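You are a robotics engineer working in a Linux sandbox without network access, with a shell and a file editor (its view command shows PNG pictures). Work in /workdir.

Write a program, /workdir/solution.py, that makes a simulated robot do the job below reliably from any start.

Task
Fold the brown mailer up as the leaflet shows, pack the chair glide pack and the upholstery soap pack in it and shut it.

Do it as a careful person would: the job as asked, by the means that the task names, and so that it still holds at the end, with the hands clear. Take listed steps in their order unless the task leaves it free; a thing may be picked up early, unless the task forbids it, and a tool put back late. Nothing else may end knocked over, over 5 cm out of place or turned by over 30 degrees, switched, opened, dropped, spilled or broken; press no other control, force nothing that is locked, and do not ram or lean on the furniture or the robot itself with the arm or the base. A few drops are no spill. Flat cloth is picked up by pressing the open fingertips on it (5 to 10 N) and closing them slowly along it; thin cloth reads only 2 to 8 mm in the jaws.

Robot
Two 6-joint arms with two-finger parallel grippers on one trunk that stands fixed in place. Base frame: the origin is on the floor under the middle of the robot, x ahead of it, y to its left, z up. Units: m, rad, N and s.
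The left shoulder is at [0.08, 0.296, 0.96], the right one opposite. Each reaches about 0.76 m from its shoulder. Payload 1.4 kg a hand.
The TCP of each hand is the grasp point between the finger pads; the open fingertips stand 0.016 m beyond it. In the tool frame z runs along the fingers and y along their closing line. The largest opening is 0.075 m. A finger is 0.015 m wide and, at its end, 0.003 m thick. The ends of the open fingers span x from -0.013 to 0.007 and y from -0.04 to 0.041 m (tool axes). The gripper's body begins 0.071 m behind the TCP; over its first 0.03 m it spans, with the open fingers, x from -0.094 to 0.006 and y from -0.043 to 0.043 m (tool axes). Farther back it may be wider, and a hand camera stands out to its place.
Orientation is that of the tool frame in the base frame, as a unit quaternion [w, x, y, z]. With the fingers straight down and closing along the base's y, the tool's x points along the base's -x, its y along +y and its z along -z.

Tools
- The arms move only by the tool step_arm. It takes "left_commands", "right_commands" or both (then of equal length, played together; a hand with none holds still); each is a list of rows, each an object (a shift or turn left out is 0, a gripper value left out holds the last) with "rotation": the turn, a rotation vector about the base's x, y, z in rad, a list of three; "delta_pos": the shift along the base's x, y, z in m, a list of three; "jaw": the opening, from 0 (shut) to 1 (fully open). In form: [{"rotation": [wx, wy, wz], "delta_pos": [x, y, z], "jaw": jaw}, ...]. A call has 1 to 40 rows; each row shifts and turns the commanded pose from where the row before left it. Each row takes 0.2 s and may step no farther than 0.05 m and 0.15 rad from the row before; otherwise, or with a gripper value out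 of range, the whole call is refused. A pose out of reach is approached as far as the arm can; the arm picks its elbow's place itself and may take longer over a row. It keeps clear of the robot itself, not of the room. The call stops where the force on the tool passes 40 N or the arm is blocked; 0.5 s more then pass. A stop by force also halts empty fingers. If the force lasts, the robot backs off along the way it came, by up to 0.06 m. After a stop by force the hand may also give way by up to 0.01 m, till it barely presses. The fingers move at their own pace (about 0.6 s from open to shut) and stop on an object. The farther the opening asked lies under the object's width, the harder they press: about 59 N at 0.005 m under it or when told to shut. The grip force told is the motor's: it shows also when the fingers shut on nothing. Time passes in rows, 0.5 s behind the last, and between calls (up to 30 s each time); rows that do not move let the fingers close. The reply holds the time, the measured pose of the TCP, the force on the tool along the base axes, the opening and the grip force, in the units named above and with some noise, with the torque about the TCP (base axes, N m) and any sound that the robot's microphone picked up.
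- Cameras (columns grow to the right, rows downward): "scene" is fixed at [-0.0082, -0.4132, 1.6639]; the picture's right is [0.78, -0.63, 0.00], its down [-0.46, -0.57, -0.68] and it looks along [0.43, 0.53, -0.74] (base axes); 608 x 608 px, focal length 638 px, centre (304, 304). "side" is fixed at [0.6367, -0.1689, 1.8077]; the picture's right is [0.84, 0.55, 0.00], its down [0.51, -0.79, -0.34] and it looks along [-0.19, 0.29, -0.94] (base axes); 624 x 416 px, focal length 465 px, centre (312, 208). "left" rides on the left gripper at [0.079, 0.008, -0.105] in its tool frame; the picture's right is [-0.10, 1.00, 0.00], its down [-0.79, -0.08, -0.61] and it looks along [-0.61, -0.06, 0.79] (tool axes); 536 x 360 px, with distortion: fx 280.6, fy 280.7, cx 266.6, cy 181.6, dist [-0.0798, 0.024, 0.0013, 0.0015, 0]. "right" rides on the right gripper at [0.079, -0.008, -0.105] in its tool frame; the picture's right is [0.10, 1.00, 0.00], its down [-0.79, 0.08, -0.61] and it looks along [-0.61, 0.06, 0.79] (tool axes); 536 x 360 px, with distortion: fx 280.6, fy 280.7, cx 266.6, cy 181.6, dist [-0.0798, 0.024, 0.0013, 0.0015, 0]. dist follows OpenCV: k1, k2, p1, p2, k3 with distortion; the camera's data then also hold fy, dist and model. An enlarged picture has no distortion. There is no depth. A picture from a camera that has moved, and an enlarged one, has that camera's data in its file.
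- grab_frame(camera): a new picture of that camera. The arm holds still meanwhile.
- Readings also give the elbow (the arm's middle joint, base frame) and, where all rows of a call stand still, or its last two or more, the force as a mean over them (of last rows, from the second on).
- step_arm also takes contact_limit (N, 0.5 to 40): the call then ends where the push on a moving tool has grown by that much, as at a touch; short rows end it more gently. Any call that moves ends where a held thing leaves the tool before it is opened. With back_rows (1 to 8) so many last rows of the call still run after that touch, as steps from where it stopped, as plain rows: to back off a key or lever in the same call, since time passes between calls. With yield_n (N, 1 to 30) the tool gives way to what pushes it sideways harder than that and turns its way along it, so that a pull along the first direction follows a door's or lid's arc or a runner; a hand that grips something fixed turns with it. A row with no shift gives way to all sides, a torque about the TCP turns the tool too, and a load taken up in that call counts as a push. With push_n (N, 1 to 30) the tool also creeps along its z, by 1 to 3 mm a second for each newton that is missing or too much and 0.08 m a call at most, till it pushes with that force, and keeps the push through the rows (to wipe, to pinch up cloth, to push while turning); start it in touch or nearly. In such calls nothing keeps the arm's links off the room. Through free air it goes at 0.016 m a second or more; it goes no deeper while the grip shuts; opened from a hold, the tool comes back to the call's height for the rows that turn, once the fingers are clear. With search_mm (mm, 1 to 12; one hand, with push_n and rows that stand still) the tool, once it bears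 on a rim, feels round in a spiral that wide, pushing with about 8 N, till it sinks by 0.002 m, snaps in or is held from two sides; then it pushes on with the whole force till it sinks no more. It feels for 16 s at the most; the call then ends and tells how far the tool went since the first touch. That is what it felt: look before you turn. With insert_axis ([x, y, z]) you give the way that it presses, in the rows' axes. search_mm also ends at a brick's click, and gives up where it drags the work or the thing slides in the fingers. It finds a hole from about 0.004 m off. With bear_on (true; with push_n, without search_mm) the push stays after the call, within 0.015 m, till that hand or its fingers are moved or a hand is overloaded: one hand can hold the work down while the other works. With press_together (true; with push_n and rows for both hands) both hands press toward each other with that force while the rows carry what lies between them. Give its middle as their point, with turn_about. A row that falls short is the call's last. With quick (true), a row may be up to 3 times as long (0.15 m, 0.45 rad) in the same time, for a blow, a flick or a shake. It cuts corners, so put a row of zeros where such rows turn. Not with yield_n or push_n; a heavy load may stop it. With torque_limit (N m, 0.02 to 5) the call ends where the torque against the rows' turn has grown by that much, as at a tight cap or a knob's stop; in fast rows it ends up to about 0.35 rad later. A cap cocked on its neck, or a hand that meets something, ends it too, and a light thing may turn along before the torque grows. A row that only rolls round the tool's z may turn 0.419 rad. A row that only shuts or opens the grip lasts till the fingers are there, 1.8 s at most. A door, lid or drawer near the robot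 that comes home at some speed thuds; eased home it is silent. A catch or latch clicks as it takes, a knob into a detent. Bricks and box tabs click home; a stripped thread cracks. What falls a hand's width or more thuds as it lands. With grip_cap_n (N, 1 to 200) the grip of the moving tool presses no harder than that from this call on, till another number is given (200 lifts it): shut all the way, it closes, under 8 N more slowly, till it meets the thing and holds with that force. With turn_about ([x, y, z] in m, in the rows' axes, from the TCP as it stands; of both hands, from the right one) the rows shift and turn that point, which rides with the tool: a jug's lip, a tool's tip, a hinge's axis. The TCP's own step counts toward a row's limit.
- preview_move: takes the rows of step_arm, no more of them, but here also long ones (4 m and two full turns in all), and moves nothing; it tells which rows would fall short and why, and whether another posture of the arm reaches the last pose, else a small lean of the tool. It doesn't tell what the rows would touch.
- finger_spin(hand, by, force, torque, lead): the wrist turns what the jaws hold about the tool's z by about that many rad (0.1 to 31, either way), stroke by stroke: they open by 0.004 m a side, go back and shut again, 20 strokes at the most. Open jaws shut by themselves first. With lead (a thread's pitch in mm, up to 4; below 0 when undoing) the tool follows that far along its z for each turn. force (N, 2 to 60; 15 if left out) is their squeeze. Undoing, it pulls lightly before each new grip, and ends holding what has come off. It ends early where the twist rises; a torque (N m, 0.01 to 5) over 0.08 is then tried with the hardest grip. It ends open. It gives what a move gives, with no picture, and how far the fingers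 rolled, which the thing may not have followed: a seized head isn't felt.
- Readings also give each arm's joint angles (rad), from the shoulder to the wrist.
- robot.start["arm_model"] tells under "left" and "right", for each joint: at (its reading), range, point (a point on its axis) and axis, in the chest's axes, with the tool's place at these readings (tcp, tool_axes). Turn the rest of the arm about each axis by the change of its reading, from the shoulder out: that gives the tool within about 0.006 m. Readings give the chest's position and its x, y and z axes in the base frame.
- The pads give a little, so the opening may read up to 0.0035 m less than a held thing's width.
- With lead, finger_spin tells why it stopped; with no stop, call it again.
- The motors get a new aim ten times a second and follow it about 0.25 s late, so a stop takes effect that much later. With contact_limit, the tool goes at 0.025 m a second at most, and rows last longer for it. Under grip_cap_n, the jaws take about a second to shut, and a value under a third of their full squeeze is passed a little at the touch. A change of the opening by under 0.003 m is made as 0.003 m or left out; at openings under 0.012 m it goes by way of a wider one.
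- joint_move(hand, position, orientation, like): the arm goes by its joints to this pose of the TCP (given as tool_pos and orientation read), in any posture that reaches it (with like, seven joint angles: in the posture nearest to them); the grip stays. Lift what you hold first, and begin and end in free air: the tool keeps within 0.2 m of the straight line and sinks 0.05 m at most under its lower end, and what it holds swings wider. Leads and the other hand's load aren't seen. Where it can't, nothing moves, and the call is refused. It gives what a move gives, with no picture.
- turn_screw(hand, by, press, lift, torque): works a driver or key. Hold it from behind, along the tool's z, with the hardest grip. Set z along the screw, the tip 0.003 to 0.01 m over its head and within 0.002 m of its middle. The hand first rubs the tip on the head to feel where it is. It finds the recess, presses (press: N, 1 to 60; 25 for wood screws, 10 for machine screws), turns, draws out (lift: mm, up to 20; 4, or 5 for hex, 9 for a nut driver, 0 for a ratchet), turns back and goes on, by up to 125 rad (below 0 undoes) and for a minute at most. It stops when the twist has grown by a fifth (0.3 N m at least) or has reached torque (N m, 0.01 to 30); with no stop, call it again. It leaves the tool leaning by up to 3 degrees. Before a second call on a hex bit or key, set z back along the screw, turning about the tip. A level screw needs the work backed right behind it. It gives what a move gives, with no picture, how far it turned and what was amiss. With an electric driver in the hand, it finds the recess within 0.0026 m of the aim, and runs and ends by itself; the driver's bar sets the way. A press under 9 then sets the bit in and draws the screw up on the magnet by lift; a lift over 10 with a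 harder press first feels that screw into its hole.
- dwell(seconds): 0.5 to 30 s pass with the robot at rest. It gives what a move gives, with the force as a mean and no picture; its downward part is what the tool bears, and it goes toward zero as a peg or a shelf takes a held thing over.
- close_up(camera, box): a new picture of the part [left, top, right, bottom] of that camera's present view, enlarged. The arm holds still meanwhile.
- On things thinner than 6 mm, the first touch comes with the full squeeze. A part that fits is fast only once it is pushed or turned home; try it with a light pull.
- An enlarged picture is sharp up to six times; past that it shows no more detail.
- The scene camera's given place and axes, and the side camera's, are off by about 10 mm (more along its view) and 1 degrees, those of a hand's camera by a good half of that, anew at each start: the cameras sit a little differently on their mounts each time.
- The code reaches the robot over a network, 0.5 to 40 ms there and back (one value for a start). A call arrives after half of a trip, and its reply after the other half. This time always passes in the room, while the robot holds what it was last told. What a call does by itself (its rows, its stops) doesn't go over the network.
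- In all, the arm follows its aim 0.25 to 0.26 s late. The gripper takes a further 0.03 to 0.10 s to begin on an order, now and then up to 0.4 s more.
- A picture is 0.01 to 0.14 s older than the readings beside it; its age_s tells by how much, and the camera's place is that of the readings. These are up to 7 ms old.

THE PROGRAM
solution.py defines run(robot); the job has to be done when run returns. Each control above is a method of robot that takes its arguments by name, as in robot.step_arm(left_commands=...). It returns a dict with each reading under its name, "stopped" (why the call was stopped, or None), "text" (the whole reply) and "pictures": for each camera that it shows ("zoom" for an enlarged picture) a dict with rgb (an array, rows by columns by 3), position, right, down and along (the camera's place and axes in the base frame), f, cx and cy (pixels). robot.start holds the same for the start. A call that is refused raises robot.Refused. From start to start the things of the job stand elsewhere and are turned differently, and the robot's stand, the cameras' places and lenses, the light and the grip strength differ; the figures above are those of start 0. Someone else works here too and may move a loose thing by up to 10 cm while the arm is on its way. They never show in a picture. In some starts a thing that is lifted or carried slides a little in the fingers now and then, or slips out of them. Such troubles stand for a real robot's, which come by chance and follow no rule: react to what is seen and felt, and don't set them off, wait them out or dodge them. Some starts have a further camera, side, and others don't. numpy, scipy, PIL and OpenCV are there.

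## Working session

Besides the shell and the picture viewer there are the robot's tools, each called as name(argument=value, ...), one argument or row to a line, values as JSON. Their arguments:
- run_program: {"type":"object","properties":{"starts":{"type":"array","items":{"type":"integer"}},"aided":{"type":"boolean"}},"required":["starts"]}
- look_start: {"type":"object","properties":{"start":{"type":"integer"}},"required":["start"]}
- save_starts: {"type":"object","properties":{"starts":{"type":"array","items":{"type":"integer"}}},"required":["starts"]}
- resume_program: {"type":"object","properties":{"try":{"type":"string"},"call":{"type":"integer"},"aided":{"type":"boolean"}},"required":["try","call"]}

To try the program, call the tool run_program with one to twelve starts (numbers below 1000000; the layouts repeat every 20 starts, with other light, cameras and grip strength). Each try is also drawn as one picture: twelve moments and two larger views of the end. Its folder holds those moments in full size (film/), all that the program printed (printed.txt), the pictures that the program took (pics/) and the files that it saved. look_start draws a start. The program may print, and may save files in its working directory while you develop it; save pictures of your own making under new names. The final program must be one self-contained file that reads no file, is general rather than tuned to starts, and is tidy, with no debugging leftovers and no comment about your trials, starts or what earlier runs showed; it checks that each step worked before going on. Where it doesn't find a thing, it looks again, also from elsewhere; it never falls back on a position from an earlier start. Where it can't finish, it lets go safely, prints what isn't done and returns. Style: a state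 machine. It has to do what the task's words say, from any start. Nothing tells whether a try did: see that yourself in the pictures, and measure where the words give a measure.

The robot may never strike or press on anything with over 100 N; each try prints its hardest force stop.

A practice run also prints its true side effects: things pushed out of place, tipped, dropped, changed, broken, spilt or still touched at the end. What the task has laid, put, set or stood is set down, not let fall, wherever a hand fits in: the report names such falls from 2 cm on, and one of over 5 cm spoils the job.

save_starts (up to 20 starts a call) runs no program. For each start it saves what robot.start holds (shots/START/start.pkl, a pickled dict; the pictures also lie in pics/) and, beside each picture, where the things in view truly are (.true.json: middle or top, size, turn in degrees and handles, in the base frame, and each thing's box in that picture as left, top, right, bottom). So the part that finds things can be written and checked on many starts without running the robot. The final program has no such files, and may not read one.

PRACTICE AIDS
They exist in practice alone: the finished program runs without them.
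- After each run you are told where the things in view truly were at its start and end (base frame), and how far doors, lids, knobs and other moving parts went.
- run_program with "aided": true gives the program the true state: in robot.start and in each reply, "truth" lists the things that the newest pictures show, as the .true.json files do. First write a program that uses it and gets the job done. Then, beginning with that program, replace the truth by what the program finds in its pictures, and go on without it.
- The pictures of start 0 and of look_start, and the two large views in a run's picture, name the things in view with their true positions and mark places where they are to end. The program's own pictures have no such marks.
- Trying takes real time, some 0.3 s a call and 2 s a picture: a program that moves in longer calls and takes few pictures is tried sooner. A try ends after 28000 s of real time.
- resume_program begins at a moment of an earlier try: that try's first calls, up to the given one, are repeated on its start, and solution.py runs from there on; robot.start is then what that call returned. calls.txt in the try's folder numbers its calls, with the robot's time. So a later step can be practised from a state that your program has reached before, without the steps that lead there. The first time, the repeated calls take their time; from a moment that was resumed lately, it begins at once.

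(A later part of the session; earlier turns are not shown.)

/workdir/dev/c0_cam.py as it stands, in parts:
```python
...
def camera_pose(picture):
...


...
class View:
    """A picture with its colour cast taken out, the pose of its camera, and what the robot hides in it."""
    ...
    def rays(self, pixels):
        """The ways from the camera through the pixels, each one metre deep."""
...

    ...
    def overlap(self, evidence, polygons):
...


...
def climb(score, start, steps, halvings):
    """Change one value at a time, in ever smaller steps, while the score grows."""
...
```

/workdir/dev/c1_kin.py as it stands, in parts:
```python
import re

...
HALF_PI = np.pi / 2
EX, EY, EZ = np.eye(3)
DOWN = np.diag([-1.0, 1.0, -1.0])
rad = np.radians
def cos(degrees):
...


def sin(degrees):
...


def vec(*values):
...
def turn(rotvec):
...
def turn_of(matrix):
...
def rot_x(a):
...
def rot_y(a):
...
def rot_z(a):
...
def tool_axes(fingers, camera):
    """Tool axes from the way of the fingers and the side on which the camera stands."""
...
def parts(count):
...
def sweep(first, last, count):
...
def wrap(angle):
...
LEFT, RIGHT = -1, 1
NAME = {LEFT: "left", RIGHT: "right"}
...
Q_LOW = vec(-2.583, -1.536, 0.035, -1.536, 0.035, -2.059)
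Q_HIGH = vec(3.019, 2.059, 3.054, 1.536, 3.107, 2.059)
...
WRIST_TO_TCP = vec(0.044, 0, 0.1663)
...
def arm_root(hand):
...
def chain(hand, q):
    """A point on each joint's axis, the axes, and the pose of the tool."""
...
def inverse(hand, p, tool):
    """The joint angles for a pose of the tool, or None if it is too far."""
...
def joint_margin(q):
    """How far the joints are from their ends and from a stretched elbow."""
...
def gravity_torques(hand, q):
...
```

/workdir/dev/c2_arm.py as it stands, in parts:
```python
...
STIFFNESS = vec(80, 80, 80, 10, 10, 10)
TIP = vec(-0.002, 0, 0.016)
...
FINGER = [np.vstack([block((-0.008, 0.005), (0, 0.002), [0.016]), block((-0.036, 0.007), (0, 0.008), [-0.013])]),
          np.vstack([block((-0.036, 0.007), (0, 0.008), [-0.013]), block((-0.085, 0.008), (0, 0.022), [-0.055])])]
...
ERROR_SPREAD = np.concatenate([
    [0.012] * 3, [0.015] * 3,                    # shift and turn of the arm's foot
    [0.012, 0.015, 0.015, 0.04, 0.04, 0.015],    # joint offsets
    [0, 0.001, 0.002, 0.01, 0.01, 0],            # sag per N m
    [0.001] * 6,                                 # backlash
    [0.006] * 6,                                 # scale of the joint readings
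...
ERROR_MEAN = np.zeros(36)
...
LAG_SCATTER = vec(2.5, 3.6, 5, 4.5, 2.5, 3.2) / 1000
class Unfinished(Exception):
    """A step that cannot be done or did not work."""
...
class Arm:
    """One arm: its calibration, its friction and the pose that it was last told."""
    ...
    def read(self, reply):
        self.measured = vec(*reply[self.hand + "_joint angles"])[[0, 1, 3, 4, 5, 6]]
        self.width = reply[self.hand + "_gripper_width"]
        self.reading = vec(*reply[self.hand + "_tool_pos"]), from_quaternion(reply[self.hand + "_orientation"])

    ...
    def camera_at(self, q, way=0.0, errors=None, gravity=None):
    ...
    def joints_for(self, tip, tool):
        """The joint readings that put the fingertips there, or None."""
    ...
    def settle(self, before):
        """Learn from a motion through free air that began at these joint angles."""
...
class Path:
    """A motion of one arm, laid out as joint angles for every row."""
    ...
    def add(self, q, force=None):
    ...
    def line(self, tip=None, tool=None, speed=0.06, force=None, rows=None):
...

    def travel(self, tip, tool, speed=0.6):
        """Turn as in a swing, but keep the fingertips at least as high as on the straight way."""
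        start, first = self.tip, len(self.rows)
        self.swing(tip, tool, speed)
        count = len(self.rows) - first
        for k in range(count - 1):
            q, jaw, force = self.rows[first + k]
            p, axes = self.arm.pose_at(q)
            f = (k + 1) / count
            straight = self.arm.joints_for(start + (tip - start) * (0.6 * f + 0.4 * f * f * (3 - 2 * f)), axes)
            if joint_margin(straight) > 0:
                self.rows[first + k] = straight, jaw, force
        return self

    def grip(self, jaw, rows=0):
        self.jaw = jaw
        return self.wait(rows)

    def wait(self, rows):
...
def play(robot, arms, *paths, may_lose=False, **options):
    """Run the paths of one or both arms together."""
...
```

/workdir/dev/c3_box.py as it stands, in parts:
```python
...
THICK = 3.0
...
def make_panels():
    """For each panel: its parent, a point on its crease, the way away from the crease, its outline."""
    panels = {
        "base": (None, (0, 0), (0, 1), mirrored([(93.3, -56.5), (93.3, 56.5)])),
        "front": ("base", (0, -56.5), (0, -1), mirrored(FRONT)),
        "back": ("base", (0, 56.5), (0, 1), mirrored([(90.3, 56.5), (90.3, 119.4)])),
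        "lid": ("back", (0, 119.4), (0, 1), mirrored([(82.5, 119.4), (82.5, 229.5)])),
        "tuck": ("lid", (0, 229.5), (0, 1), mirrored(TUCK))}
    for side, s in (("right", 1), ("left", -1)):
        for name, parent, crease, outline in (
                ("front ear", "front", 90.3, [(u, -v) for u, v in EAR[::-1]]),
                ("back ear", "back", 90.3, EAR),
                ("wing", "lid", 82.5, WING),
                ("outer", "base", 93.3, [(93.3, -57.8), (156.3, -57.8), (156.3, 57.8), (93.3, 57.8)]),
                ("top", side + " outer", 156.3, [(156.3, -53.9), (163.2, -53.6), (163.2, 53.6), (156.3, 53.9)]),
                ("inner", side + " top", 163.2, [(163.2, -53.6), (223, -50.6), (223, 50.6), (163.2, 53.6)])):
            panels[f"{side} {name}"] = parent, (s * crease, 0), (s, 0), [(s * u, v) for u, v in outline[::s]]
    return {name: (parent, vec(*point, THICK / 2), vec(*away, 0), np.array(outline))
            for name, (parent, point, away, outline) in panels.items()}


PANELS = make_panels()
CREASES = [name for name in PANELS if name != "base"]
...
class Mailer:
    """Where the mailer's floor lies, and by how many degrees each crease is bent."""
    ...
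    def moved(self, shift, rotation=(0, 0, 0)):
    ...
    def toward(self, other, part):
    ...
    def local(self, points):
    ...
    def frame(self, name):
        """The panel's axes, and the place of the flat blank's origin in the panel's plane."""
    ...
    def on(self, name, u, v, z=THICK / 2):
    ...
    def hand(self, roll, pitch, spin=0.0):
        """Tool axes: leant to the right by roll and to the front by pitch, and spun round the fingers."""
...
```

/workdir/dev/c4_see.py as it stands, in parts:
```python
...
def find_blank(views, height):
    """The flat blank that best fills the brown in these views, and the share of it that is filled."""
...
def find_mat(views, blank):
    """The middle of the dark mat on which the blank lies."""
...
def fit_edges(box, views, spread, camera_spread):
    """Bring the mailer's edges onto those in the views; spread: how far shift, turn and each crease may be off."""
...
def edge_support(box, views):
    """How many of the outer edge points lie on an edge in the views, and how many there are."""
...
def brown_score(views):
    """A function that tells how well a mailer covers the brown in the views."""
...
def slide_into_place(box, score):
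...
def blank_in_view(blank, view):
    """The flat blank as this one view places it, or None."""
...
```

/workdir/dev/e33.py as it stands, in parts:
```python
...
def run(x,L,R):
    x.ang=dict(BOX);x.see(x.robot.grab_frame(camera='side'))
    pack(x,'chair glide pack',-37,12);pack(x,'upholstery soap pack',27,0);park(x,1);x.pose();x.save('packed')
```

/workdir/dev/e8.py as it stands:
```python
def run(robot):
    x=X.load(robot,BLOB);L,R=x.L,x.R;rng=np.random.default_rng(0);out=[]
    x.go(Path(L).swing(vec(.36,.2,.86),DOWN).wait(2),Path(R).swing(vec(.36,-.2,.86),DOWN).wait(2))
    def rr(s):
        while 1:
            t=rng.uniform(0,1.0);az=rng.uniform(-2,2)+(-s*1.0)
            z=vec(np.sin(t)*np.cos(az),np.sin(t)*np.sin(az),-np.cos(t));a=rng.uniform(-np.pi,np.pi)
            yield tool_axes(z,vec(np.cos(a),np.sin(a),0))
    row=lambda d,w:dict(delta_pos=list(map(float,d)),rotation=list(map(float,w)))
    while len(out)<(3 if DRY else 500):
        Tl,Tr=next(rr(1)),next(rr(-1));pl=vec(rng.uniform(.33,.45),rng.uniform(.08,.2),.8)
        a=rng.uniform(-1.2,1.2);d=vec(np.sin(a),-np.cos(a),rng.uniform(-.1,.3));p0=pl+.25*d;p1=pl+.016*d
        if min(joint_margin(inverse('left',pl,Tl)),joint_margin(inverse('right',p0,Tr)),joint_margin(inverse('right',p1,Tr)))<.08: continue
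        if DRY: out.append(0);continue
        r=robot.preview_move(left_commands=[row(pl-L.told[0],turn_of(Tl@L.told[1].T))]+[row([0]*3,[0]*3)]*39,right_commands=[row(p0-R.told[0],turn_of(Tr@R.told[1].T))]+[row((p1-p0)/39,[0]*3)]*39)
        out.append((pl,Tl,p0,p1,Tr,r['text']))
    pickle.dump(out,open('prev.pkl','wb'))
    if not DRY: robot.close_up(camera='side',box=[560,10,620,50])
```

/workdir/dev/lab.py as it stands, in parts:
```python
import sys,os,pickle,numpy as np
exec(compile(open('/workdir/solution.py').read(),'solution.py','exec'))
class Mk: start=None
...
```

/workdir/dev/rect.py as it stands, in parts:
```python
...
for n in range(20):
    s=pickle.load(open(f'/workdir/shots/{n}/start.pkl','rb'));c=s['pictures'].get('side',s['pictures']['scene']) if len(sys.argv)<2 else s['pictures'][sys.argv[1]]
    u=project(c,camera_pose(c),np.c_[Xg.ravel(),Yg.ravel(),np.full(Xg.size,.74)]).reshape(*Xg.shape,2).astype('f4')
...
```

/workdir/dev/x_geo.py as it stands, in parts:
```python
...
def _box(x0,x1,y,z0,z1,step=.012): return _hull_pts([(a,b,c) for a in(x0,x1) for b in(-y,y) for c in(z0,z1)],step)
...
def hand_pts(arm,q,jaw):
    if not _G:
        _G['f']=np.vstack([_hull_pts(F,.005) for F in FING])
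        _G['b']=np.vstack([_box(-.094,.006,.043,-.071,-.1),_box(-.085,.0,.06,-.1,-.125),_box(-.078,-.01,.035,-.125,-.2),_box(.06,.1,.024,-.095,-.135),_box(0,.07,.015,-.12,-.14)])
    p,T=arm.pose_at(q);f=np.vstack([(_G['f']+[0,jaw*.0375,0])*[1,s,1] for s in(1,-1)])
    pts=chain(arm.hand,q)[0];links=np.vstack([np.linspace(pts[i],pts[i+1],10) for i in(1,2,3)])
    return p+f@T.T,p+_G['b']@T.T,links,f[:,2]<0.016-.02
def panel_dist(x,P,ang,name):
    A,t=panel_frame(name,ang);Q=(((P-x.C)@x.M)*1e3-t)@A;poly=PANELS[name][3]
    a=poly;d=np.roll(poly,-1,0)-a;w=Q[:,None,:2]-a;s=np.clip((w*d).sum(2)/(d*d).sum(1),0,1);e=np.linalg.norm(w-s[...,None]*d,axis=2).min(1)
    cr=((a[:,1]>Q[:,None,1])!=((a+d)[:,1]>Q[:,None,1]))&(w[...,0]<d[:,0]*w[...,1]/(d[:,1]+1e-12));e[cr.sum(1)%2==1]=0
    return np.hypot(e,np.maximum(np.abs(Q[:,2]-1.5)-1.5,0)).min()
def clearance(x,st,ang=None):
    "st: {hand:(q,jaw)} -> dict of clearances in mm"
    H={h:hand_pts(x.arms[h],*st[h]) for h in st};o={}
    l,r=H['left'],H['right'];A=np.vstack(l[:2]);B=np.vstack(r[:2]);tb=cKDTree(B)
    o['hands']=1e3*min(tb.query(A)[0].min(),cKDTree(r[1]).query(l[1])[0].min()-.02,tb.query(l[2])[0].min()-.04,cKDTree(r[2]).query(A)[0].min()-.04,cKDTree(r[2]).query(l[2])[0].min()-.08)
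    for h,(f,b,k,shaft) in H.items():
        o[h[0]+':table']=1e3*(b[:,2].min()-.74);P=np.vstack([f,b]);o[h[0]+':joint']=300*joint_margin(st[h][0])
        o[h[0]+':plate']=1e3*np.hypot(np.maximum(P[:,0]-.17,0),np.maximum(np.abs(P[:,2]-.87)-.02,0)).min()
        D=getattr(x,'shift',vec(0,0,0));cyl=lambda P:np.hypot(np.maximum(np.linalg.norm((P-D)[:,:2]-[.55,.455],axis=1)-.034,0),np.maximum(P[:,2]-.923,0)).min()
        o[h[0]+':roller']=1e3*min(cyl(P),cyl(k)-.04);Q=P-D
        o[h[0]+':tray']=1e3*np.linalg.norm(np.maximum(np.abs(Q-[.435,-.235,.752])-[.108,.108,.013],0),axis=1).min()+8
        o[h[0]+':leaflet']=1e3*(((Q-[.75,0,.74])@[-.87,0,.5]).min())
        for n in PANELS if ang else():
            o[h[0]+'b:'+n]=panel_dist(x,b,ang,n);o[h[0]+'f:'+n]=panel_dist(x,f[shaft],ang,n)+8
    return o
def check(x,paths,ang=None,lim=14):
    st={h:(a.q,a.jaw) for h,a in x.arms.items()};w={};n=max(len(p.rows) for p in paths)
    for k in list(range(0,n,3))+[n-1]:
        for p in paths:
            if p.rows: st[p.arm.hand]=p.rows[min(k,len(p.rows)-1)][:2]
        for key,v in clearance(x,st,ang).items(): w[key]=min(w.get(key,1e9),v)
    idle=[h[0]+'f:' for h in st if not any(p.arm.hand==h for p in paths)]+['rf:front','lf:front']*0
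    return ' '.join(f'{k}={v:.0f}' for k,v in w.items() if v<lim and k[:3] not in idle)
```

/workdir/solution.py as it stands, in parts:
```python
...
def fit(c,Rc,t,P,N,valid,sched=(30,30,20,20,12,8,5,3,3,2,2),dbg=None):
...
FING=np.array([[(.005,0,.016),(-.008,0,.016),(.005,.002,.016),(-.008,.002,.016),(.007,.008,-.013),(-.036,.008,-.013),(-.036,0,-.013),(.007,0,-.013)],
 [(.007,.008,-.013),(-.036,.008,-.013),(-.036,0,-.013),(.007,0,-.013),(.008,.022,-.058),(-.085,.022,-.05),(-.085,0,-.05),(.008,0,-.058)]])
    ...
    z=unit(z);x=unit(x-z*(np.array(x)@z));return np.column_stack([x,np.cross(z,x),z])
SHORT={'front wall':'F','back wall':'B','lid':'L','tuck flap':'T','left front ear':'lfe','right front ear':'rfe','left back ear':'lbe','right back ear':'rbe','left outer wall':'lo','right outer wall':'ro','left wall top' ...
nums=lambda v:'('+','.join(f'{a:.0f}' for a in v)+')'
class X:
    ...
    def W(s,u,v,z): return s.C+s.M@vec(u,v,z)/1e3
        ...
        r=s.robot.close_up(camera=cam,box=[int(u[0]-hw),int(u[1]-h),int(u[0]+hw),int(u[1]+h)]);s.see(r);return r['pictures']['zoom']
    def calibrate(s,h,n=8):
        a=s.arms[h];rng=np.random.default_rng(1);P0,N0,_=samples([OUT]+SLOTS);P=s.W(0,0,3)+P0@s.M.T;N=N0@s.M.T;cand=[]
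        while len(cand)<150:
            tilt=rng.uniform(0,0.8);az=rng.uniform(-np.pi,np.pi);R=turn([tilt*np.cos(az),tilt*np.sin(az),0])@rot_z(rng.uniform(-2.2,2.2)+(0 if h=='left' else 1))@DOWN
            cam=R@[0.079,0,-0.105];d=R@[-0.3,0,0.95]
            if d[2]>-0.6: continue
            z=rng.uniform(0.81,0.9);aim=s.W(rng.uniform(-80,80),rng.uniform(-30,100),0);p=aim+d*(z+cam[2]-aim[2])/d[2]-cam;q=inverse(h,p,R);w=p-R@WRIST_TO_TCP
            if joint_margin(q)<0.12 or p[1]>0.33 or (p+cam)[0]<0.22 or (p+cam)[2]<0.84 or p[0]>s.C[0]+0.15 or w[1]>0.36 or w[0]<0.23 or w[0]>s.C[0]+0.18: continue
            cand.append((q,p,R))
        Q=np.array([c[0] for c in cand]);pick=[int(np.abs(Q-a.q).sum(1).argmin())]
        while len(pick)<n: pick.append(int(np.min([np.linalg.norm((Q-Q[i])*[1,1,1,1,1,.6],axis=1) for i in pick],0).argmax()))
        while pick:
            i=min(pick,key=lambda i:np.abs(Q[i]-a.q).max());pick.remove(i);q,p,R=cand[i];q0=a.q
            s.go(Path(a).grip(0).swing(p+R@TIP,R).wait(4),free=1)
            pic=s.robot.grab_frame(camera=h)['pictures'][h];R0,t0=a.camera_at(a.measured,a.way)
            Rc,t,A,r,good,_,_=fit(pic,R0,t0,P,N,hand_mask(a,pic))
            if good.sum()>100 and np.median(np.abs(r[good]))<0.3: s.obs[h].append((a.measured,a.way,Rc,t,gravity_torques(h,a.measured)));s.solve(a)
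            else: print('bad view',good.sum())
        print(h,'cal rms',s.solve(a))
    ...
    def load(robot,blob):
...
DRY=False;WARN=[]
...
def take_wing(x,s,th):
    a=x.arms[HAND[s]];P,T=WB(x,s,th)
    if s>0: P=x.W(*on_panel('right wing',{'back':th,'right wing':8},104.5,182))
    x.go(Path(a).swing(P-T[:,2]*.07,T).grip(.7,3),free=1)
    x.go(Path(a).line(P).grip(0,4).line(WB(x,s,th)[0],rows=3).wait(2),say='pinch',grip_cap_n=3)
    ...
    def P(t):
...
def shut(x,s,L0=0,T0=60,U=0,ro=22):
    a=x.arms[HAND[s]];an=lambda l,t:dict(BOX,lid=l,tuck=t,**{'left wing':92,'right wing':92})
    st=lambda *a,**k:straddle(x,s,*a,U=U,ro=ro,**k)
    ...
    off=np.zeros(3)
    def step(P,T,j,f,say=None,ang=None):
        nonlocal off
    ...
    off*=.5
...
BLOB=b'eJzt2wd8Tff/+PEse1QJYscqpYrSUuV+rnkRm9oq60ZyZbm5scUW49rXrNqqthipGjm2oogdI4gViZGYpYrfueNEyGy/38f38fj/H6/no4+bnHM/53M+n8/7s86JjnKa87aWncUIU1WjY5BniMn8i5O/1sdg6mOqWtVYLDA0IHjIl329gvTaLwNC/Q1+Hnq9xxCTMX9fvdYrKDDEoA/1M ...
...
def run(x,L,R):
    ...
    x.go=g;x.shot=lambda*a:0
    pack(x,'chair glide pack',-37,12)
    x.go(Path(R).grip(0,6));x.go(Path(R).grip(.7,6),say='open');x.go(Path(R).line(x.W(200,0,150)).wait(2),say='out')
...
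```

```bash
cd /workdir/dev; cat > c5_pack.py <<'E'
# -------------------------------------------------------- finding the packs


class Pack:
    """A pack: its size, its colour, and where it was last seen."""

    def __init__(self, name, size, colour):
        self.name, self.size, self.colour = name, vec(*size), colour
        self.centre, self.axes = None, None
        self.packed = False

    def mask(self, view):
        red = view.warm - view.green
        if self.colour == "red":
            shade = (red > 0.3) & (np.abs(view.green) < 0.6 * red)
        else:
            shade = (view.green < -0.25) & (red > 0.08) & (view.warm < 0.05)
        return cv2.morphologyEx(shade.astype(np.float32), cv2.MORPH_CLOSE, np.ones((5, 5)))

    def coloured_faces(self, view, centre, axes):
        """The faces that the camera sees; the white label on the top is left out."""
        faces = []
        for normal in range(3):
            for sign in (1, -1):
                face = np.insert(np.array([[-1.0, -1], [1, -1], [1, 1], [-1, 1]]), normal, sign, axis=1)
                if (normal, sign) == (2, 1):
                    face[:, 1] = np.minimum(face[:, 1], 0.1)
                face = centre + (face * self.size / 2) @ axes.T
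                if (view.place - face[0]) @ axes[:, normal] * sign > 0:
                    faces.append(face)
        return faces

    def guesses(self, views, height):
        """Where the largest patch of the pack's colour lies in each view."""
        for view in views:
            count, _, stats, middles = cv2.connectedComponentsWithStats((self.mask(view) * view.free).astype(np.uint8))
            for k in np.argsort(-stats[1:count, 4])[:2] + 1:
                ray = view.rays(middles[k] + 0.5)
                depth = (height + self.size[2] / 2 - view.place[2]) / min(ray[2], -0.05)
                if 2e-4 < stats[k, 4] * (depth / view.f) ** 2 < 0.012:
                    yield view.place + depth * ray

    def locate(self, views, height, allowed):
        """Find the pack lying at this height, at a place that is allowed; tell whether it was found."""
        evidence = [view.evidence(self.mask(view)) for view in views]

        def pose(values):
            return vec(values[0], values[1], height + self.size[2] / 2), rot_z(values[2])

        def score(values, seen=evidence):
            return sum(view.overlap(image, self.coloured_faces(view, *pose(values)))
                       for view, image in zip(views, seen))

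        fits = []
        for guess in filter(allowed, self.guesses(views, height)):
            rough = [climb(score, (*guess[:2], yaw), (0.008, 0.008, 0.2), 1) for yaw in rad(np.arange(0, 360, 45))]
            fits += [climb(score, values, (0.004, 0.004, 0.1), 4)
                     for values, _ in sorted(rough, key=lambda fit: -fit[1])[:3]]
        if not fits:
            return False
        values, best = max(fits, key=lambda fit: fit[1])
        self.fit = best / max(score(values, [np.abs(image) for image in evidence]), 40)
        if self.fit > 0.5:
            self.centre, self.axes = pose(values)
        return self.fit > 0.5


E
cat > c6_hands.py <<'E'
# ------------------------------------------------------------ hands and eyes

TABLE_GUESS = 0.74
CHEST_FRONT = 0.18
WORK_X = 0.425
FULL_GRIP = 200


def room_at(arm, tip, tool):
    """How much room a pose leaves to the joints' ends and to the robot's chest, in metres."""
    camera = tip + tool @ vec(0.08, 0, -0.12)
    return min(0.3 * joint_margin(arm.joints_for(tip, tool)), camera[0] - 0.02 - CHEST_FRONT)


def easiest(arm, options, poses):
    """The first option whose poses all leave enough room, or else the one that leaves most."""
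    return max(options, key=lambda option: min(0.036, *(room_at(arm, *pose) for pose in poses(option))))


def leaning_home(arm, tip, lean):
    """Tool axes that lean toward the arm's own shoulder."""
    away = tip - arm_root(arm.hand)
    return rot_z(np.arctan2(away[1], away[0])) @ rot_y(-rad(lean)) @ DOWN


def calibrate(arms, sightings, blank):
    """Fit the arms' errors and the blank's pose to the sightings of it; give the blank and the misfit."""
    def placed(values):
        return Mailer(values[:3], rot_z(values[3]))

    def misfit(values, only=None):
        errors = {s: values[4 + 36 * n:40 + 36 * n] for n, s in enumerate(arms)}
        misses = []
        for s, q, way, gravity, seen_axes, seen_place in sightings:
            if only not in (None, s):
                misses.append(np.full(6, np.nan))
                continue
            axes, place = arms[s].camera_at(q, way, errors[s], gravity)
            twist = turn_of(rot_z(values[3]) @ seen_axes @ axes.T)
            shift = values[:3] + rot_z(values[3]) @ seen_place - place + np.cross(twist, 0.15 * axes[:, 2])
            misses.append(np.r_[shift / 0.0005, twist / 0.002])
        return np.concatenate(misses + [(errors[s] - ERROR_MEAN) / ERROR_SPREAD for s in arms])

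    values = np.concatenate([blank.centre, [blank.yaw]] + [arm.errors for arm in arms.values()])
    owners = [None] * 4 + [s for s in arms for _ in range(36)]
    for _ in range(2):
        miss = misfit(values)
        slopes = [misfit(values + 1e-6 * step, owner) - miss for step, owner in zip(np.eye(len(values)), owners)]
        values = values - np.linalg.lstsq(np.nan_to_num(slopes).T / 1e-6, miss, rcond=None)[0]
    for n, arm in enumerate(arms.values()):
        arm.errors = values[4 + 36 * n:40 + 36 * n]
    return placed(values), np.sqrt(np.mean(misfit(values)[:-72] ** 2))


class Hands:
    """Moving, holding and looking: what all the steps of the job are made of."""

    def __init__(self, robot):
        self.robot = robot
        self.arms = {s: Arm(NAME[s], robot.start) for s in (LEFT, RIGHT)}
        self.box, self.mat = None, None
        self.holding = {}
        self.heard = ""

    # Moving

    def path(self, s):
        return Path(self.arms[s])

    def go(self, *paths, **options):
        reply = play(self.robot, self.arms.values(), *paths, **options)
        self.heard += str(reply.get("heard", ""))

    def fly(self, *paths, **options):
        """Move through free air, which also shows how the arms trail their commands."""
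        before = [path.arm.q for path in paths]
        self.go(*(path.wait(2) for path in paths), **options)
        for path, q in zip(paths, before):
            path.arm.settle(q)

    def come_to(self, s, tip, tool, opening, distance):
        """Bring a hand to that distance short of a pose; give the path that goes on to it."""
        self.fly(self.path(s).grip(opening).swing(tip - distance * tool[:, 2], tool), grip_cap_n=FULL_GRIP)
        return self.path(s).line(tip, speed=0.07).wait(1)

    def rest(self, *sides):
        """Take these hands up beside the mailer, from where their cameras see it."""
        paths = []
        for s in sides:
            tip = self.box.at(s * 195, -20, 135)
            tip[0] = max(tip[0], 0.33)
            tool = easiest(self.arms[s], [self.box.hand(s * 25, pitch) for pitch in (0, 10, 20, 30)],
                           lambda tool: [(tip, tool)])
            path = self.path(s)
            if np.linalg.norm(path.tip - tip) > 0.025 or np.linalg.norm(turn_of(path.tool @ tool.T)) > 0.25:
                paths.append(path.swing(tip, tool).grip(0, 2))
        if paths:
            self.fly(*paths)

    def backed_out(self, path, height):
        """Add a way back along the fingers, till the tips are that high over the table."""
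        rise = self.box.centre[2] + height - path.tip[2]
        return path.line(path.tip - path.tool[:, 2] * np.clip(rise / -path.tool[2, 2], 0.02, 0.16), speed=0.1)

    # Holding the mailer

    def press(self, s, u, v):
        """Press the mailer's floor onto the mat with the shut fingertips."""
        tip = self.box.at(u, v, 3)
        tool = easiest(self.arms[s], [self.box.hand(s * roll, pitch) for roll in (20, 35) for pitch in (0, 10, 20, 30)],
                       lambda tool: [(tip, tool), (tip - 0.1 * tool[:, 2], tool)])
        self.go(self.come_to(s, tip, tool, 0, 0.1).line(force=-12 * EZ, rows=2).wait(1))
        self.holding[s] = "floor"

    def pinch(self, s, tip, tool, opening, distance, what, thinnest=0.001, thickest=0.005):
        """Take card between the fingers and check that it is there."""
        self.go(self.come_to(s, tip, tool, opening, distance).grip(0, 6))
        self.holding[s] = what
        if not thinnest < self.arms[s].width < thickest:
            raise Unfinished(f"the {NAME[s]} hand missed the {what}")

    def let_go(self, s):
        """Take a hand off what it holds, and back to its rest."""
        what = self.holding.pop(s, None)
        if what:
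            path = self.path(s).line(force=np.zeros(3), rows=2).wait(1)
            if what == "wall's top":
                path.line(path.tip + 0.02 * EZ)
            elif what != "floor":
                self.go(path)
                path = self.path(s).grip(32, 4)
            self.go(self.backed_out(path, 0.105), may_lose=True)
        self.rest(s)

    # Looking

    def view(self, camera):
        picture = self.robot.grab_frame(camera=camera)["pictures"][camera]
        solids = [part for arm in self.arms.values() for part in arm.solids(arm.hand != camera)]
        for arm in self.arms.values():
            if arm.hand == camera:
                return View(picture, arm.camera_at(arm.measured, arm.way), solids)
        return View(picture, camera_pose(picture), solids)

    def look(self, moved=(), fixed=()):
        """See where the mailer stands and how it is bent; moved: the creases that may have changed much."""
        self.rest(*(s for s in self.arms if s not in self.holding))
        views = [self.view(NAME[s]) for s in self.arms]
        self.box = self.measure(views, moved, fixed)

    def measure(self, views, moved, fixed):
        box = fit_mailer(self.box, views, moved, fixed)
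        if box is None:
            raise Unfinished("the mailer was not seen where it should be")
        return box

    def standby(self, s):
        """The pose in which a hand is out of the other's way and overlooks the table."""
        return vec(0.3, 0.46 if s == LEFT else -0.27, 0.97), rot_z(s * 0.8) @ rot_y(-0.3) @ DOWN

    def viewpoints(self, s, count):
        """Poses that show the flat blank to a hand's camera and differ as much as they can."""
        arm, random, found = self.arms[s], np.random.default_rng(count), []
        for _ in range(20000):
            lean, heading = random.uniform(0, 0.85), random.uniform(-np.pi, np.pi)
            tool = turn(lean * vec(np.cos(heading), np.sin(heading), 0)) @ rot_z(random.uniform(-2.2, 2.7)) @ DOWN
            eye, gaze = tool @ vec(0.08, 0, -0.12), tool @ vec(-0.3, 0, 0.95)
            target = self.box.at(random.uniform(-70, 70), random.uniform(-20, 100), 0)
            tip = target + gaze * (random.uniform(0.06, 0.15) + eye[2]) / min(gaze[2], -0.1) - eye
            spots = np.array([tip, tip + eye, tip - tool @ (WRIST_TO_TCP + TIP)])
            clear = (spots[:, 0].min() > 0.235 and spots[1, 2] > target[2] + 0.1 and gaze[2] < -0.6
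                     and np.all(spots[:, :2].max(0) < self.mat[:2] + (0.1, 0.19)))
            q = inverse(arm.hand, tip - tool @ TIP, tool) if clear else None
            if joint_margin(q) > 0.15:
                found.append((q, tip, tool))
                if len(found) == 150:
                    break
        if not found:
            raise Unfinished(f"the {NAME[s]} hand cannot look at the mailer")
        joints = np.array([pose[0] for pose in found]) * (1, 1, 1, 1, 1, 0.6)
        chosen = [np.abs(joints - joints.mean(0)).sum(1).argmin()]
        while len(chosen) < count:
            chosen.append(np.min([np.linalg.norm(joints - joints[k], axis=1) for k in chosen], 0).argmax())
        tour = [chosen.pop(0)]
        while chosen:
            tour.append(chosen.pop(np.abs(joints[chosen] - joints[tour[-1]]).max(1).argmin()))
        return [found[k][1:] for k in tour]

    def sight_blank(self, count):
        """Calibrate both arms on the flat blank, with that many views each, and find it and the mat."""
        sightings, views = [], []
        for s, arm in self.arms.items():
            for tip, tool in self.viewpoints(s, count):
                self.fly(self.path(s).grip(0).travel(tip, tool).wait(2))
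                view = self.view(arm.hand)
                seen = blank_in_view(self.box, view)
                if seen is not None:
                    view.axes, view.place = seen.axes.T @ view.axes, seen.local(view.place) / 1000
                    sightings.append((s, arm.measured, arm.way, gravity_torques(arm.hand, arm.measured),
                                      view.axes, view.place))
                    views.append(view)
                    self.box, misfit = calibrate(self.arms, sightings, self.box)
            self.fly(self.path(s).travel(*self.standby(s)))
            if sum(sighting[0] == s for sighting in sightings) < 0.6 * count or misfit > 2.5:
                raise Unfinished("the views of the blank do not agree")
        for view in views:
            view.axes, view.place = self.box.axes @ view.axes, self.box.at(*view.place * 1000)
        self.mat = find_mat(views, self.box)


E
python3 - <<'E'
s=open('/workdir/dev/c2_arm.py').read()
s=s.replace('''    def grip(self, jaw, rows=0):
        self.jaw = jaw
''','''    def grip(self, millimetres, rows=0):
        self.jaw = min(1.0, millimetres / 75)
''')
s=s.replace('''    def travel(''','''    def swivel(self, point, rotation, rows):
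        """Turn the hand about a point."""
        tip, tool = self.tip, self.tool
        for f in parts(rows):
            self.line(point + turn(f * rotation) @ (tip - point), turn(f * rotation) @ tool)
        return self

    def travel(''')
open('/workdir/dev/c2_arm.py','w').write(s)
s=open('/workdir/dev/c4_see.py').read()
s+='''def fit_mailer(box, views, moved, fixed):
    """The mailer as the views show it, starting from what is expected, or None."""
    score = brown_score(views)
    spread = np.r_[0.006, 0.006, 0.0005, 0.003, 0.003, 0.04,
                   [0.0 if name in fixed else 8.0 if name in moved else 2.5 for name in CREASES]]
    for start in (box, None):
        found = start or slide_into_place(box, score)
        for name in moved:
            trials = [found.bent({name: angle}) for angle in np.r_[box.angles[name], np.arange(0, 125, 8)]]
            scores = np.array([score(trial) for trial in trials])
            found = trials[(scores + 25 * (np.arange(len(trials)) == 0)).argmax()]
        found = fit_edges(found, views, spread, 0.004)
        met, count = edge_support(found, views)
        if met > max(40, 0.65 * count):
            return Mailer(vec(*found.centre[:2], box.centre[2]), rot_z(found.yaw), found.angles)
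    return None


'''
open('/workdir/dev/c4_see.py','w').write(s)
E
cat > c7_job.py <<'E'
# ------------------------------------------------------------------ the job

FRONT_END, BACK_END = -1, 1
END = {FRONT_END: "front", BACK_END: "back"}

# The outline of the shut fingers, in millimetres from their tip.
SHUT_FINGERS = np.vstack([np.linspace(a, b, 12) * (1, s, 1) for s in (1, -1) for a, b in (
    ((7, 2, 0), (9, 8, -29)), ((-6, 2, 0), (-34, 8, -29)), ((9, 8, -29), (10, 22, -70)),
    ((-34, 8, -29), (-83, 22, -70)))])


def touching(box, name, u, v, tool, gap=0.0):
    """Where the shut fingertips are when the fingers just touch a panel's outer face, and the way into it."""
    axes = box.frame(name)[0]
    points = SHUT_FINGERS @ (axes.T @ tool).T + (u, v, 0)
    outline = PANELS[name][3].astype(np.float32)
    over = [cv2.pointPolygonTest(outline, (point[0], point[1]), False) >= 0 for point in points]
    return box.on(name, u, v, -points[over, 2].max() - gap), axes[:, 2]


def outer_pad(box, s, u, z, roll, pitch, opening):
    """The pose in which the end of the outer finger's pad is at (u, z), across a side wall."""
    return box.at(s * (u - opening / 2 * cos(roll)), 0, z + opening / 2 * sin(roll)), box.hand(s * roll, pitch)


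def tipped(box, tilt, lift):
    """The mailer with its floor tilted, standing on its front wall's edge, which rises by the angle lift."""
    axes = box.axes @ rot_x(rad(tilt))
    crease = box.at(0, -119 + 62.5 * cos(lift), 62.5 * sin(lift))
    return Mailer(crease + 0.0565 * axes[:, 1], axes, box.angles)


def carried(pose, before, after):
    """Where a hand must be that held the mailer in this pose before it was moved."""
    change = after.axes @ before.axes.T
    return after.centre + change @ (pose[0] - before.centre), change @ pose[1]


class Job(Hands):
    """The steps of the job, each with its own motions."""

    def __init__(self, robot):
        super().__init__(robot)
        self.calibrated = False
        self.locked = set()
        self.packs = [Pack("chair glide pack", (0.085, 0.05, 0.019), "red"),
                      Pack("upholstery soap pack", (0.075, 0.045, 0.018), "purple")]

    def check(self, *moved):
        """Look at the mailer; the creases that the locked side walls hold need no measuring."""
        self.look(moved, [name for name in CREASES for s in self.locked
                          if name in END.values() or name.startswith(NAME[s]) and "wing" not in name])

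    def expect(self, angles):
        self.box = self.box.bent(angles)

    def site(self, x, beside):
        """The mailer, square to the robot, at that distance and that far left of the mat's middle."""
        return Mailer(vec(x, self.mat[1] + beside, self.box.centre[2]), rot_z(-HALF_PI), self.box.angles)

    def flat_site(self):
        return self.site(min(WORK_X, self.mat[0] - 0.085), -0.015)

    # Finding the blank and laying it ready

    def find(self):
        self.box, views = None, []
        for swivel in (0, 0.5, -0.5):
            poses = {s: self.standby(s) for s in self.arms}
            self.fly(*(self.path(s).grip(0).travel(tip, rot_z(s * swivel) @ tool) for s, (tip, tool) in poses.items()))
            views += [self.view(camera) for camera in ("left", "right", "scene")]
            blank, share = find_blank(views, TABLE_GUESS)
            if share > 0.7:
                self.box, self.mat = blank, find_mat(views, blank)
                try:
                    return self.sight_blank(3)
                except Unfinished:
                    self.box = None
                    raise
        raise Unfinished("the mailer was not found")

    def centred(self):
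        goal = self.flat_site()
        return np.linalg.norm(goal.centre - self.box.centre) < 0.018 and abs(wrap(goal.yaw - self.box.yaw)) < 0.07

    def centre(self):
        """Slide the flat blank to the middle of the mat under the fingertips of both hands."""
        start, goal = self.box, self.flat_site()

        def pose(s, choice, box, height=3):
            (u, v), lean = choice
            tip = box.at(s * u, v, height)
            return tip, leaning_home(self.arms[s], start.toward(goal, 0.5).at(s * u, v, 0), lean)

        choices = [(spot, lean) for lean in (0, 12, 24, 36) for spot in ((122, 0), (114, 86), (114, -86), (104, 185))]
        chosen = {s: easiest(arm, choices, lambda choice: [pose(s, choice, box, height) for box in (start, goal)
                                                           for height in (3, 60)]) for s, arm in self.arms.items()}
        self.fly(*(self.path(s).grip(0).travel(*pose(s, chosen[s], start, 60)) for s in chosen))
        paths = {s: self.path(s).line(*pose(s, chosen[s], start), rows=5).line(force=-6 * EZ, rows=3) for s in chosen}
        for s, path in paths.items():
            way = pose(s, chosen[s], goal)[0] - path.tip
            path.line(force=-6 * EZ + 2.2 * way / max(np.linalg.norm(way), 0.01), rows=2)
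            for f in parts(14):
                path.line(*pose(s, chosen[s], start.toward(goal, f)), rows=1)
            path.wait(3).line(force=-6 * EZ, rows=1).line(force=np.zeros(3), rows=2)
            path.line(*pose(s, chosen[s], goal, 60), rows=4)
        self.box = goal
        self.go(*paths.values())
        self.look(fixed=CREASES)

    def calibrate_fully(self):
        self.fly(*(self.path(s).travel(*self.standby(s)) for s in self.arms))
        self.sight_blank(8)
        self.calibrated = True
        self.rest(LEFT, RIGHT)

    # Folding

    def raise_flap(self, s):
        """Lift the edge of an inner wall off the mat and crease it, so that it can be taken hold of."""
        box = self.box
        self.press(-s, -s * 30, 10)

        def pad(u, z):
            return outer_pad(box, s, u, z, 7, pitch, 45)

        def push(inward, down=0.0):
            return box.way(-s * inward, 0, -down)

        def arc(angle, below=0.0):
            return pad(160 + 63 * cos(angle), 63 * sin(angle) - below)

        pitch = easiest(self.arms[s], (0, 10, 20, 30), lambda pitch: [
            outer_pad(box, s, u, z, 7, pitch, 45) for u, z in ((229, 0), (135, 40), (200, 100))])
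        self.fly(self.path(s).grip(45).swing(*pad(229, 70)))
        path = self.path(s).line(*pad(229, 8)).wait(1)
        for top in (40, 55) if box.flap(s) < 12 else ():
            path.line(*pad(228, 0), force=push(0, 2.5), rows=4).line(*pad(223, 0), force=push(4.5, 2), rows=5).wait(2)
            for angle in sweep(0, top, 5):
                path.line(*arc(angle), force=push(4.5 * cos(angle / 2), 4.5 * sin(angle / 2)), rows=1)
            self.go(path.wait(5))
            path = self.path(s).line(*arc(top / 2), force=push(1), rows=3).line(*pad(230, 22), force=push(0), rows=3)
            path.line(*pad(229, 8), rows=2)
        path.line(*pad(228, 1))
        for angle in np.linspace(20, 100, 15):
            path.line(*arc(angle, 20), force=push(2 * (angle < 60)), rows=1)
        self.go(path.line(*pad(136, 36), force=push(1.5)).wait(8))
        self.go(self.backed_out(self.path(s).line(*pad(165, 42), force=push(0)).line(*pad(207, 36)), 0.1))
        self.expect({NAME[s] + " top": 55 - box.angles[NAME[s] + " inner"]})
        self.let_go(-s)
        self.check(NAME[s] + " top")

    def fold_front_and_back(self):
        """Carry the blank tilted by its left flap, crease the front wall, and swing the back wall over."""
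        start, site = self.box, self.site(WORK_X, -0.075)
        flap = start.flap(LEFT) + 2
        self.pinch(LEFT, start.at(-157 - 36 * cos(flap), 15, 1.5 + 36 * sin(flap)), start.hand(flap - 88, -8),
                   38, 0.07, "flap")
        grasp = self.arms[LEFT].tip(planned=True)

        def tilt(path, box, angle, lift):
            return path.line(*carried(grasp, start, tipped(box, angle, lift)), rows=1)

        def behind_lid(floor, angle, back, v):
            """The pose of the right hand's shut fingers behind the lid."""
            steep = angle + back
            rise, swing = np.interp(steep, (100, 150), (28, 42)), np.interp(steep, (55, 155), (15, 20))
            roll = np.interp(steep, (55, 155), (20, 70))
            tool = site.axes @ tool_axes(vec(-cos(rise) * cos(swing), cos(rise) * sin(swing), -sin(rise)),
                                         vec(0, -cos(roll), -sin(roll)))
            return floor.bent({"back": back}).on("lid", 52, v, np.interp(steep, (55, 120, 155), (-14, -7, -3))), tool

        def swing_back(first, last):
            path = self.path(RIGHT)
            for back in sweep(first, last, 14):
                path.line(*behind_lid(site, 0, back, np.interp(back, (90, 140), (205, 165))), rows=1)
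            return path

        left = self.path(LEFT)
        for f in parts(12):
            tilt(left, start.toward(site, f), 30 * f, 30 * f)
        self.box = site
        self.go(left.wait(1))

        pin, tool = site.at(20, -85, 3), site.hand(15, 8, 90)
        self.go(self.come_to(RIGHT, pin - 0.025 * tool[:, 2], tool, 0, 0.055))
        left = self.path(LEFT)
        for f in parts(6):
            tilt(left, site, 30 + 10 * f, 30 - 30 * f)
        self.go(left, self.path(RIGHT).line(pin, rows=6).line(force=-8 * EZ, rows=3).wait(1))
        left = self.path(LEFT)
        for angle in sweep(40, 55, 8):
            tilt(left, site, angle, 0)
        self.go(left.wait(2))
        self.robot.dwell(seconds=15)
        left = self.path(LEFT)
        for f in parts(5):
            tilt(left, site, 55 - f, 28 * f)
        self.go(left, self.backed_out(self.path(RIGHT).wait(2).line(force=np.zeros(3), rows=2), 0.11).wait(1))

        self.go(self.come_to(RIGHT, *behind_lid(tipped(site, 54, 28), 54, -9, 250), 0, 0.1))
        left, right = self.path(LEFT), self.path(RIGHT)
        for f in parts(16):
            angle, lift = 54 * (1 - f), 28 * max(0, 1 - 2 * f)
            tilt(left, site, angle, lift)
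            right.line(*behind_lid(tipped(site, angle, lift), angle, 99 * f - 9, 250 - 45 * f), rows=1)
        self.go(left.wait(2), right.wait(2))
        self.go(swing_back(90, 157).wait(2))
        self.robot.dwell(seconds=25)
        right = swing_back(157, 80)
        self.go(right.line(right.tip - 0.09 * right.tool[:, 2]))
        self.expect({"front": 29, "back": 81})
        self.rest(RIGHT)
        self.let_go(LEFT)
        self.check("front", "back")

    def hold_front(self, s):
        """Stand the front wall upright with this hand, slide the mailer to where the other works, and hold it."""
        if self.holding.get(s) == "front wall":
            return
        if self.holding:
            self.let_go(-s)
            self.check()

        def pose(box, angle, off=0.0):
            box = box.bent({"front": angle})
            return (box.on("front", s * 50, -84.5, THICK / 2 - off),
                    box.frame("front")[0] @ rot_x(HALF_PI) @ box.axes.T @ box.hand(s * 29, 0, s * 90))

        box, resting = self.box, self.box.angles["front"]
        angle = max(resting, min(resting + 30, 62))
        self.pinch(s, *pose(box, angle, 28 * np.tan(rad(angle - resting))), 41, 0.055, "front wall")
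        path = self.path(s).line(*pose(box, angle), rows=3).line(force=-6 * EZ * (angle < 80), rows=2)
        for step in sweep(angle, 91, 6):
            path.line(*pose(box, step))
        self.box = self.site(WORK_X, -0.075 if s == RIGHT else np.clip(0.2 - self.mat[1], -0.07, -0.005))
        path.line(force=np.zeros(3), rows=2).line(*pose(self.box, 91), speed=0.04).wait(2)
        self.go(path.line(force=-10 * EZ, rows=2).wait(2))
        self.expect({"front": 90})
        self.check()

    def push_over(self, s, name, pose, first, last, force):
        """Push a panel round with the shut fingers, hold it there till its crease has set, and let it come back."""
        def at(angle, gap=0.0):
            tool, u, v = pose(angle)
            tip, inward = touching(self.box.bent(self.bend(name, angle)), name, u, v, tool, gap)
            return tip, tool, inward

        tip, tool, _ = at(first - 4, 8)
        path = self.come_to(s, tip, tool, 0, 0.075)
        for angle in sweep(first, last, int((last - first) / 7)):
            tip, tool, inward = at(angle)
            path.line(tip, tool, force=force(angle) * inward)
        self.go(path.wait(2))
        self.robot.dwell(seconds=15)
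        path, free = self.path(s), 0.65 * (last - 12) - 5
        for angle in sweep(last, free + 3, 5):
            tip, tool, inward = at(angle)
            path.line(tip, tool, force=force(last) * inward * max(0, angle - free - 15) / 60)
        self.go(self.backed_out(path.line(at(free, 6)[0]), max(0.11, path.tip[2] - self.box.centre[2] + 0.03)))

    @staticmethod
    def bend(name, angle):
        """The creases' angles when this panel stands at that angle; an inner wall turns with the wall's top."""
        if name.endswith("inner"):
            return {name.replace("inner", "top"): 0.93 * angle, name: 0.07 * angle}
        return {name: angle}

    def fold_ear(self, s, end):
        self.hold_front(-s)
        name, box = f"{NAME[s]} {END[end]} ear", self.box

        def pose(angle):
            if end == BACK_END:
                tool = box.hand(s * np.interp(angle, (0, 35, 50, 65, 160), (42, 37, 28, 21, 24)),
                                np.interp(angle, (0, 20, 50, 65, 160), (7, 20, 36, 42, 45)))
            else:
                tool = box.hand(s * 15, np.interp(angle, (0, 70, 150), (21, 18, 12)))
            return tool, s * np.interp(angle, (0, 60), (130.3, 126.3)), end * 90.5

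        first = max(0, box.angles[name] - 5)
        self.push_over(s, name, pose, first, 160, lambda angle: 1.5 * min(1, (angle - first) / 20))
        self.expect({name: 92})
        self.check(name)

    def fold_flap(self, s):
        self.hold_front(-s)
        name, box, first = NAME[s] + " inner", self.box, self.box.flap(s)

        def pose(angle):
            return box.hand(s * np.interp(angle, (50, 100, 160), (30, 10, 8)), 25), s * 205, 0

        self.push_over(s, name, pose, first, 168, lambda angle: 3 * min(1, (angle - first) / 70))
        self.expect(self.bend(name, 100))
        self.check(NAME[s] + " top")

    def straighten_back(self, s):
        """Nudge the lid forward till the back wall stands upright."""
        self.hold_front(-s)
        box, tool = self.box, self.box.hand(s * 55, 22, s * 70)

        def behind(angle, gap):
            return box.bent({"back": angle}).on("lid", s * 64, 238, -gap)

        self.fly(self.path(s).swing(box.at(s * 160, 0, 200), tool))
        path = self.come_to(s, behind(box.angles["back"], 20), tool, 0, 0.05)
        for angle in np.linspace(box.angles["back"], 98, 6):
            path.line(behind(angle, 12))
        path.wait(5).line(behind(76, 16))
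        self.go(path.line(path.tip - 0.06 * tool[:, 2]))
        self.expect({"back": 83})
        self.check("back")

    def roll_side(self, s):
        """Raise a side wall over its ears, roll the inner wall down inside, and squeeze till the tabs lock."""
        self.hold_front(-s)
        box, holder = self.box, self.arms[-s]

        def pad(u, z, roll, opening):
            return outer_pad(box, s, u, z, roll, 28, opening)

        under = self.come_to(s, *pad(152, 4, 45, 75), 75, 0.09)
        held, force = holder.tip(planned=True), holder.force
        tipping = self.path(-s).line(force=0.3 * force, rows=2)
        self.go(tipping.swivel(box.at(-s * 93, 0, 0), box.way(0, -s * rad(4), 0), 3).wait(2))
        self.go(under)
        path = self.path(s).wait(2)
        for angle in sweep(15, 90, 13):
            out, reach = np.interp(angle, (15, 45), (13, 2.5)), np.interp(angle, (15, 45, 90), (57, 50, 48))
            path.line(*pad(93.3 + reach * cos(angle) + out * sin(angle), 1.5 + reach * sin(angle) - out * cos(angle),
                           45, 75), force=2 * box.way(-s * sin(angle), 0, cos(angle)))
        self.go(path.wait(2), self.path(-s).line(*held, force=force, rows=4), may_lose=True)
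        path = self.path(s)
        for roll, opening in ((37, 70), (29, 64), (21, 58), (14, 54), (9, 50)):
            path.grip(opening).line(*pad(95.5, 50, roll, opening))
        path.wait(3)
        for z, opening, roll, down in ((50, 50, 7, 3), (42, 49, 6, 5), (34, 48, 5, 6), (26, 46, 4, 7),
                                       (17, 44, 3, 8), (8, 42, 2, 8)):
            path.grip(opening).line(*pad(95.5, z - opening * sin(roll), roll, opening),
                                    force=box.way(-s * 1.5, 0, -down), rows=2)
        self.go(path.wait(3), may_lose=True)
        self.heard = ""
        self.go(self.path(s).line(force=-2 * EZ, rows=2).grip(27).line(*pad(95.5, 8, 1, 27), rows=3).wait(1),
                may_lose=True)
        self.go(self.path(s).grip(0).line(*pad(95.5, 8, 1, 10), force=np.zeros(3), rows=2).wait(6), may_lose=True)
        squeezed = self.arms[s].width
        self.go(self.path(s).wait(8), grip_cap_n=5, may_lose=True)
        self.go(self.path(s).wait(20), grip_cap_n=1, may_lose=True)
        self.go(self.path(s).grip(26, 5))
        self.go(self.backed_out(self.path(s), 0.12), grip_cap_n=FULL_GRIP)
        side = NAME[s]
        self.expect({side + " outer": 89.6, side + " top": 84, side + " inner": 95.5, side + " front ear": 90,
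                     side + " back ear": 90, "front": 90, "back": 89.5})
        if "click" in self.heard and squeezed < 0.012:
            self.locked.add(s)
            self.check()
        else:
            self.check(side + " outer", side + " inner", side + " top", "back")

    # Packing

    def make_room(self):
        """Slide the folded mailer back within easy reach of the right hand, and let go of it."""
        if self.holding.get(LEFT) == "front wall":
            goal = self.site(WORK_X, -0.08)
            pose = carried(self.arms[LEFT].tip(planned=True), self.box, goal)
            self.box = goal
            self.go(self.path(LEFT).line(force=np.zeros(3), rows=2).line(*pose, speed=0.04).wait(2))
        if self.holding:
            for s in list(self.holding):
                self.let_go(s)
            self.check()

    def find_pack(self, pack):
        """Look for a pack on the table beside the mat, from one place after the other."""
        height, arm = self.box.centre[2], self.arms[RIGHT]

        def outside(point):
            return np.any(np.abs(self.box.local(point)[:2]) > (95, 60)) and point[1] < self.mat[1] + 0.245

        for x, beside, heading in ((-0.06, -0.36, 0), (-0.06, -0.46, 0.2), (-0.08, -0.3, -0.6), (-0.12, -0.3, 0.6)):
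            tip = vec(np.clip(self.mat[0] + x, 0.33, 0.47), self.mat[1] + beside, height + 0.19)
            tool = easiest(arm, [rot_z(heading) @ rot_y(-rad(lean)) @ DOWN for lean in (10, 20, 30)],
                           lambda tool: [(tip, tool)])
            self.fly(self.path(RIGHT).grip(75).travel(tip, tool).wait(1))
            if pack.locate([self.view("right")], height, outside):
                return
        self.rest(RIGHT)
        if not pack.locate([self.view(camera) for camera in ("left", "scene")], height, outside):
            raise Unfinished(f"the {pack.name} was not found")

    def grasp_for(self, pack):
        """The pose in which the hand best takes a pack by its long sides, and how far it leans along the pack."""
        best = np.inf, None
        for lean in (32, 27, 36, 22, 39, 42, 45):
            for across in (0, 5, -5, 10, -10, 15, -15):
                for half_turn in (0, np.pi):
                    tool = pack.axes @ rot_z(half_turn) @ rot_x(rad(across)) @ rot_y(-rad(lean)) @ DOWN
                    tip = pack.centre + EZ * (0.033 * sin(abs(across)) - 0.0025) + 0.005 * tool[:, 2] * (1, 1, 0)
                    room = min(room_at(self.arms[RIGHT], tip + height * EZ, tool) for height in (0, 0.05))
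                    camera = self.box.local(tip + tool @ vec(0.09, 0, -0.13))
                    cost = abs(lean - 32) + 2 * max(0, lean - 35) + 1.5 * abs(across) + 330 * max(0, 0.036 - room)
                    cost += 100 * (abs(camera[0]) < 175 and abs(camera[1]) < 100)
                    if room > 0.008 and cost < best[0]:
                        best = cost, (tip, tool, lean)
        if best[1] is None:
            raise Unfinished(f"the {pack.name} is out of reach")
        return best[1]

    def pick(self, pack):
        """Take a pack up; give the lean of the hand that holds it."""
        arm, height = self.arms[RIGHT], self.box.centre[2]
        self.find_pack(pack)
        for _ in range(3):
            tip, tool, lean = self.grasp_for(pack)
            self.fly(self.path(RIGHT).grip(75).travel(tip + 0.055 * EZ, tool))
            expected = pack.centre
            if not pack.locate([self.view("right")], height, lambda point: np.linalg.norm(point - expected) < 0.15):
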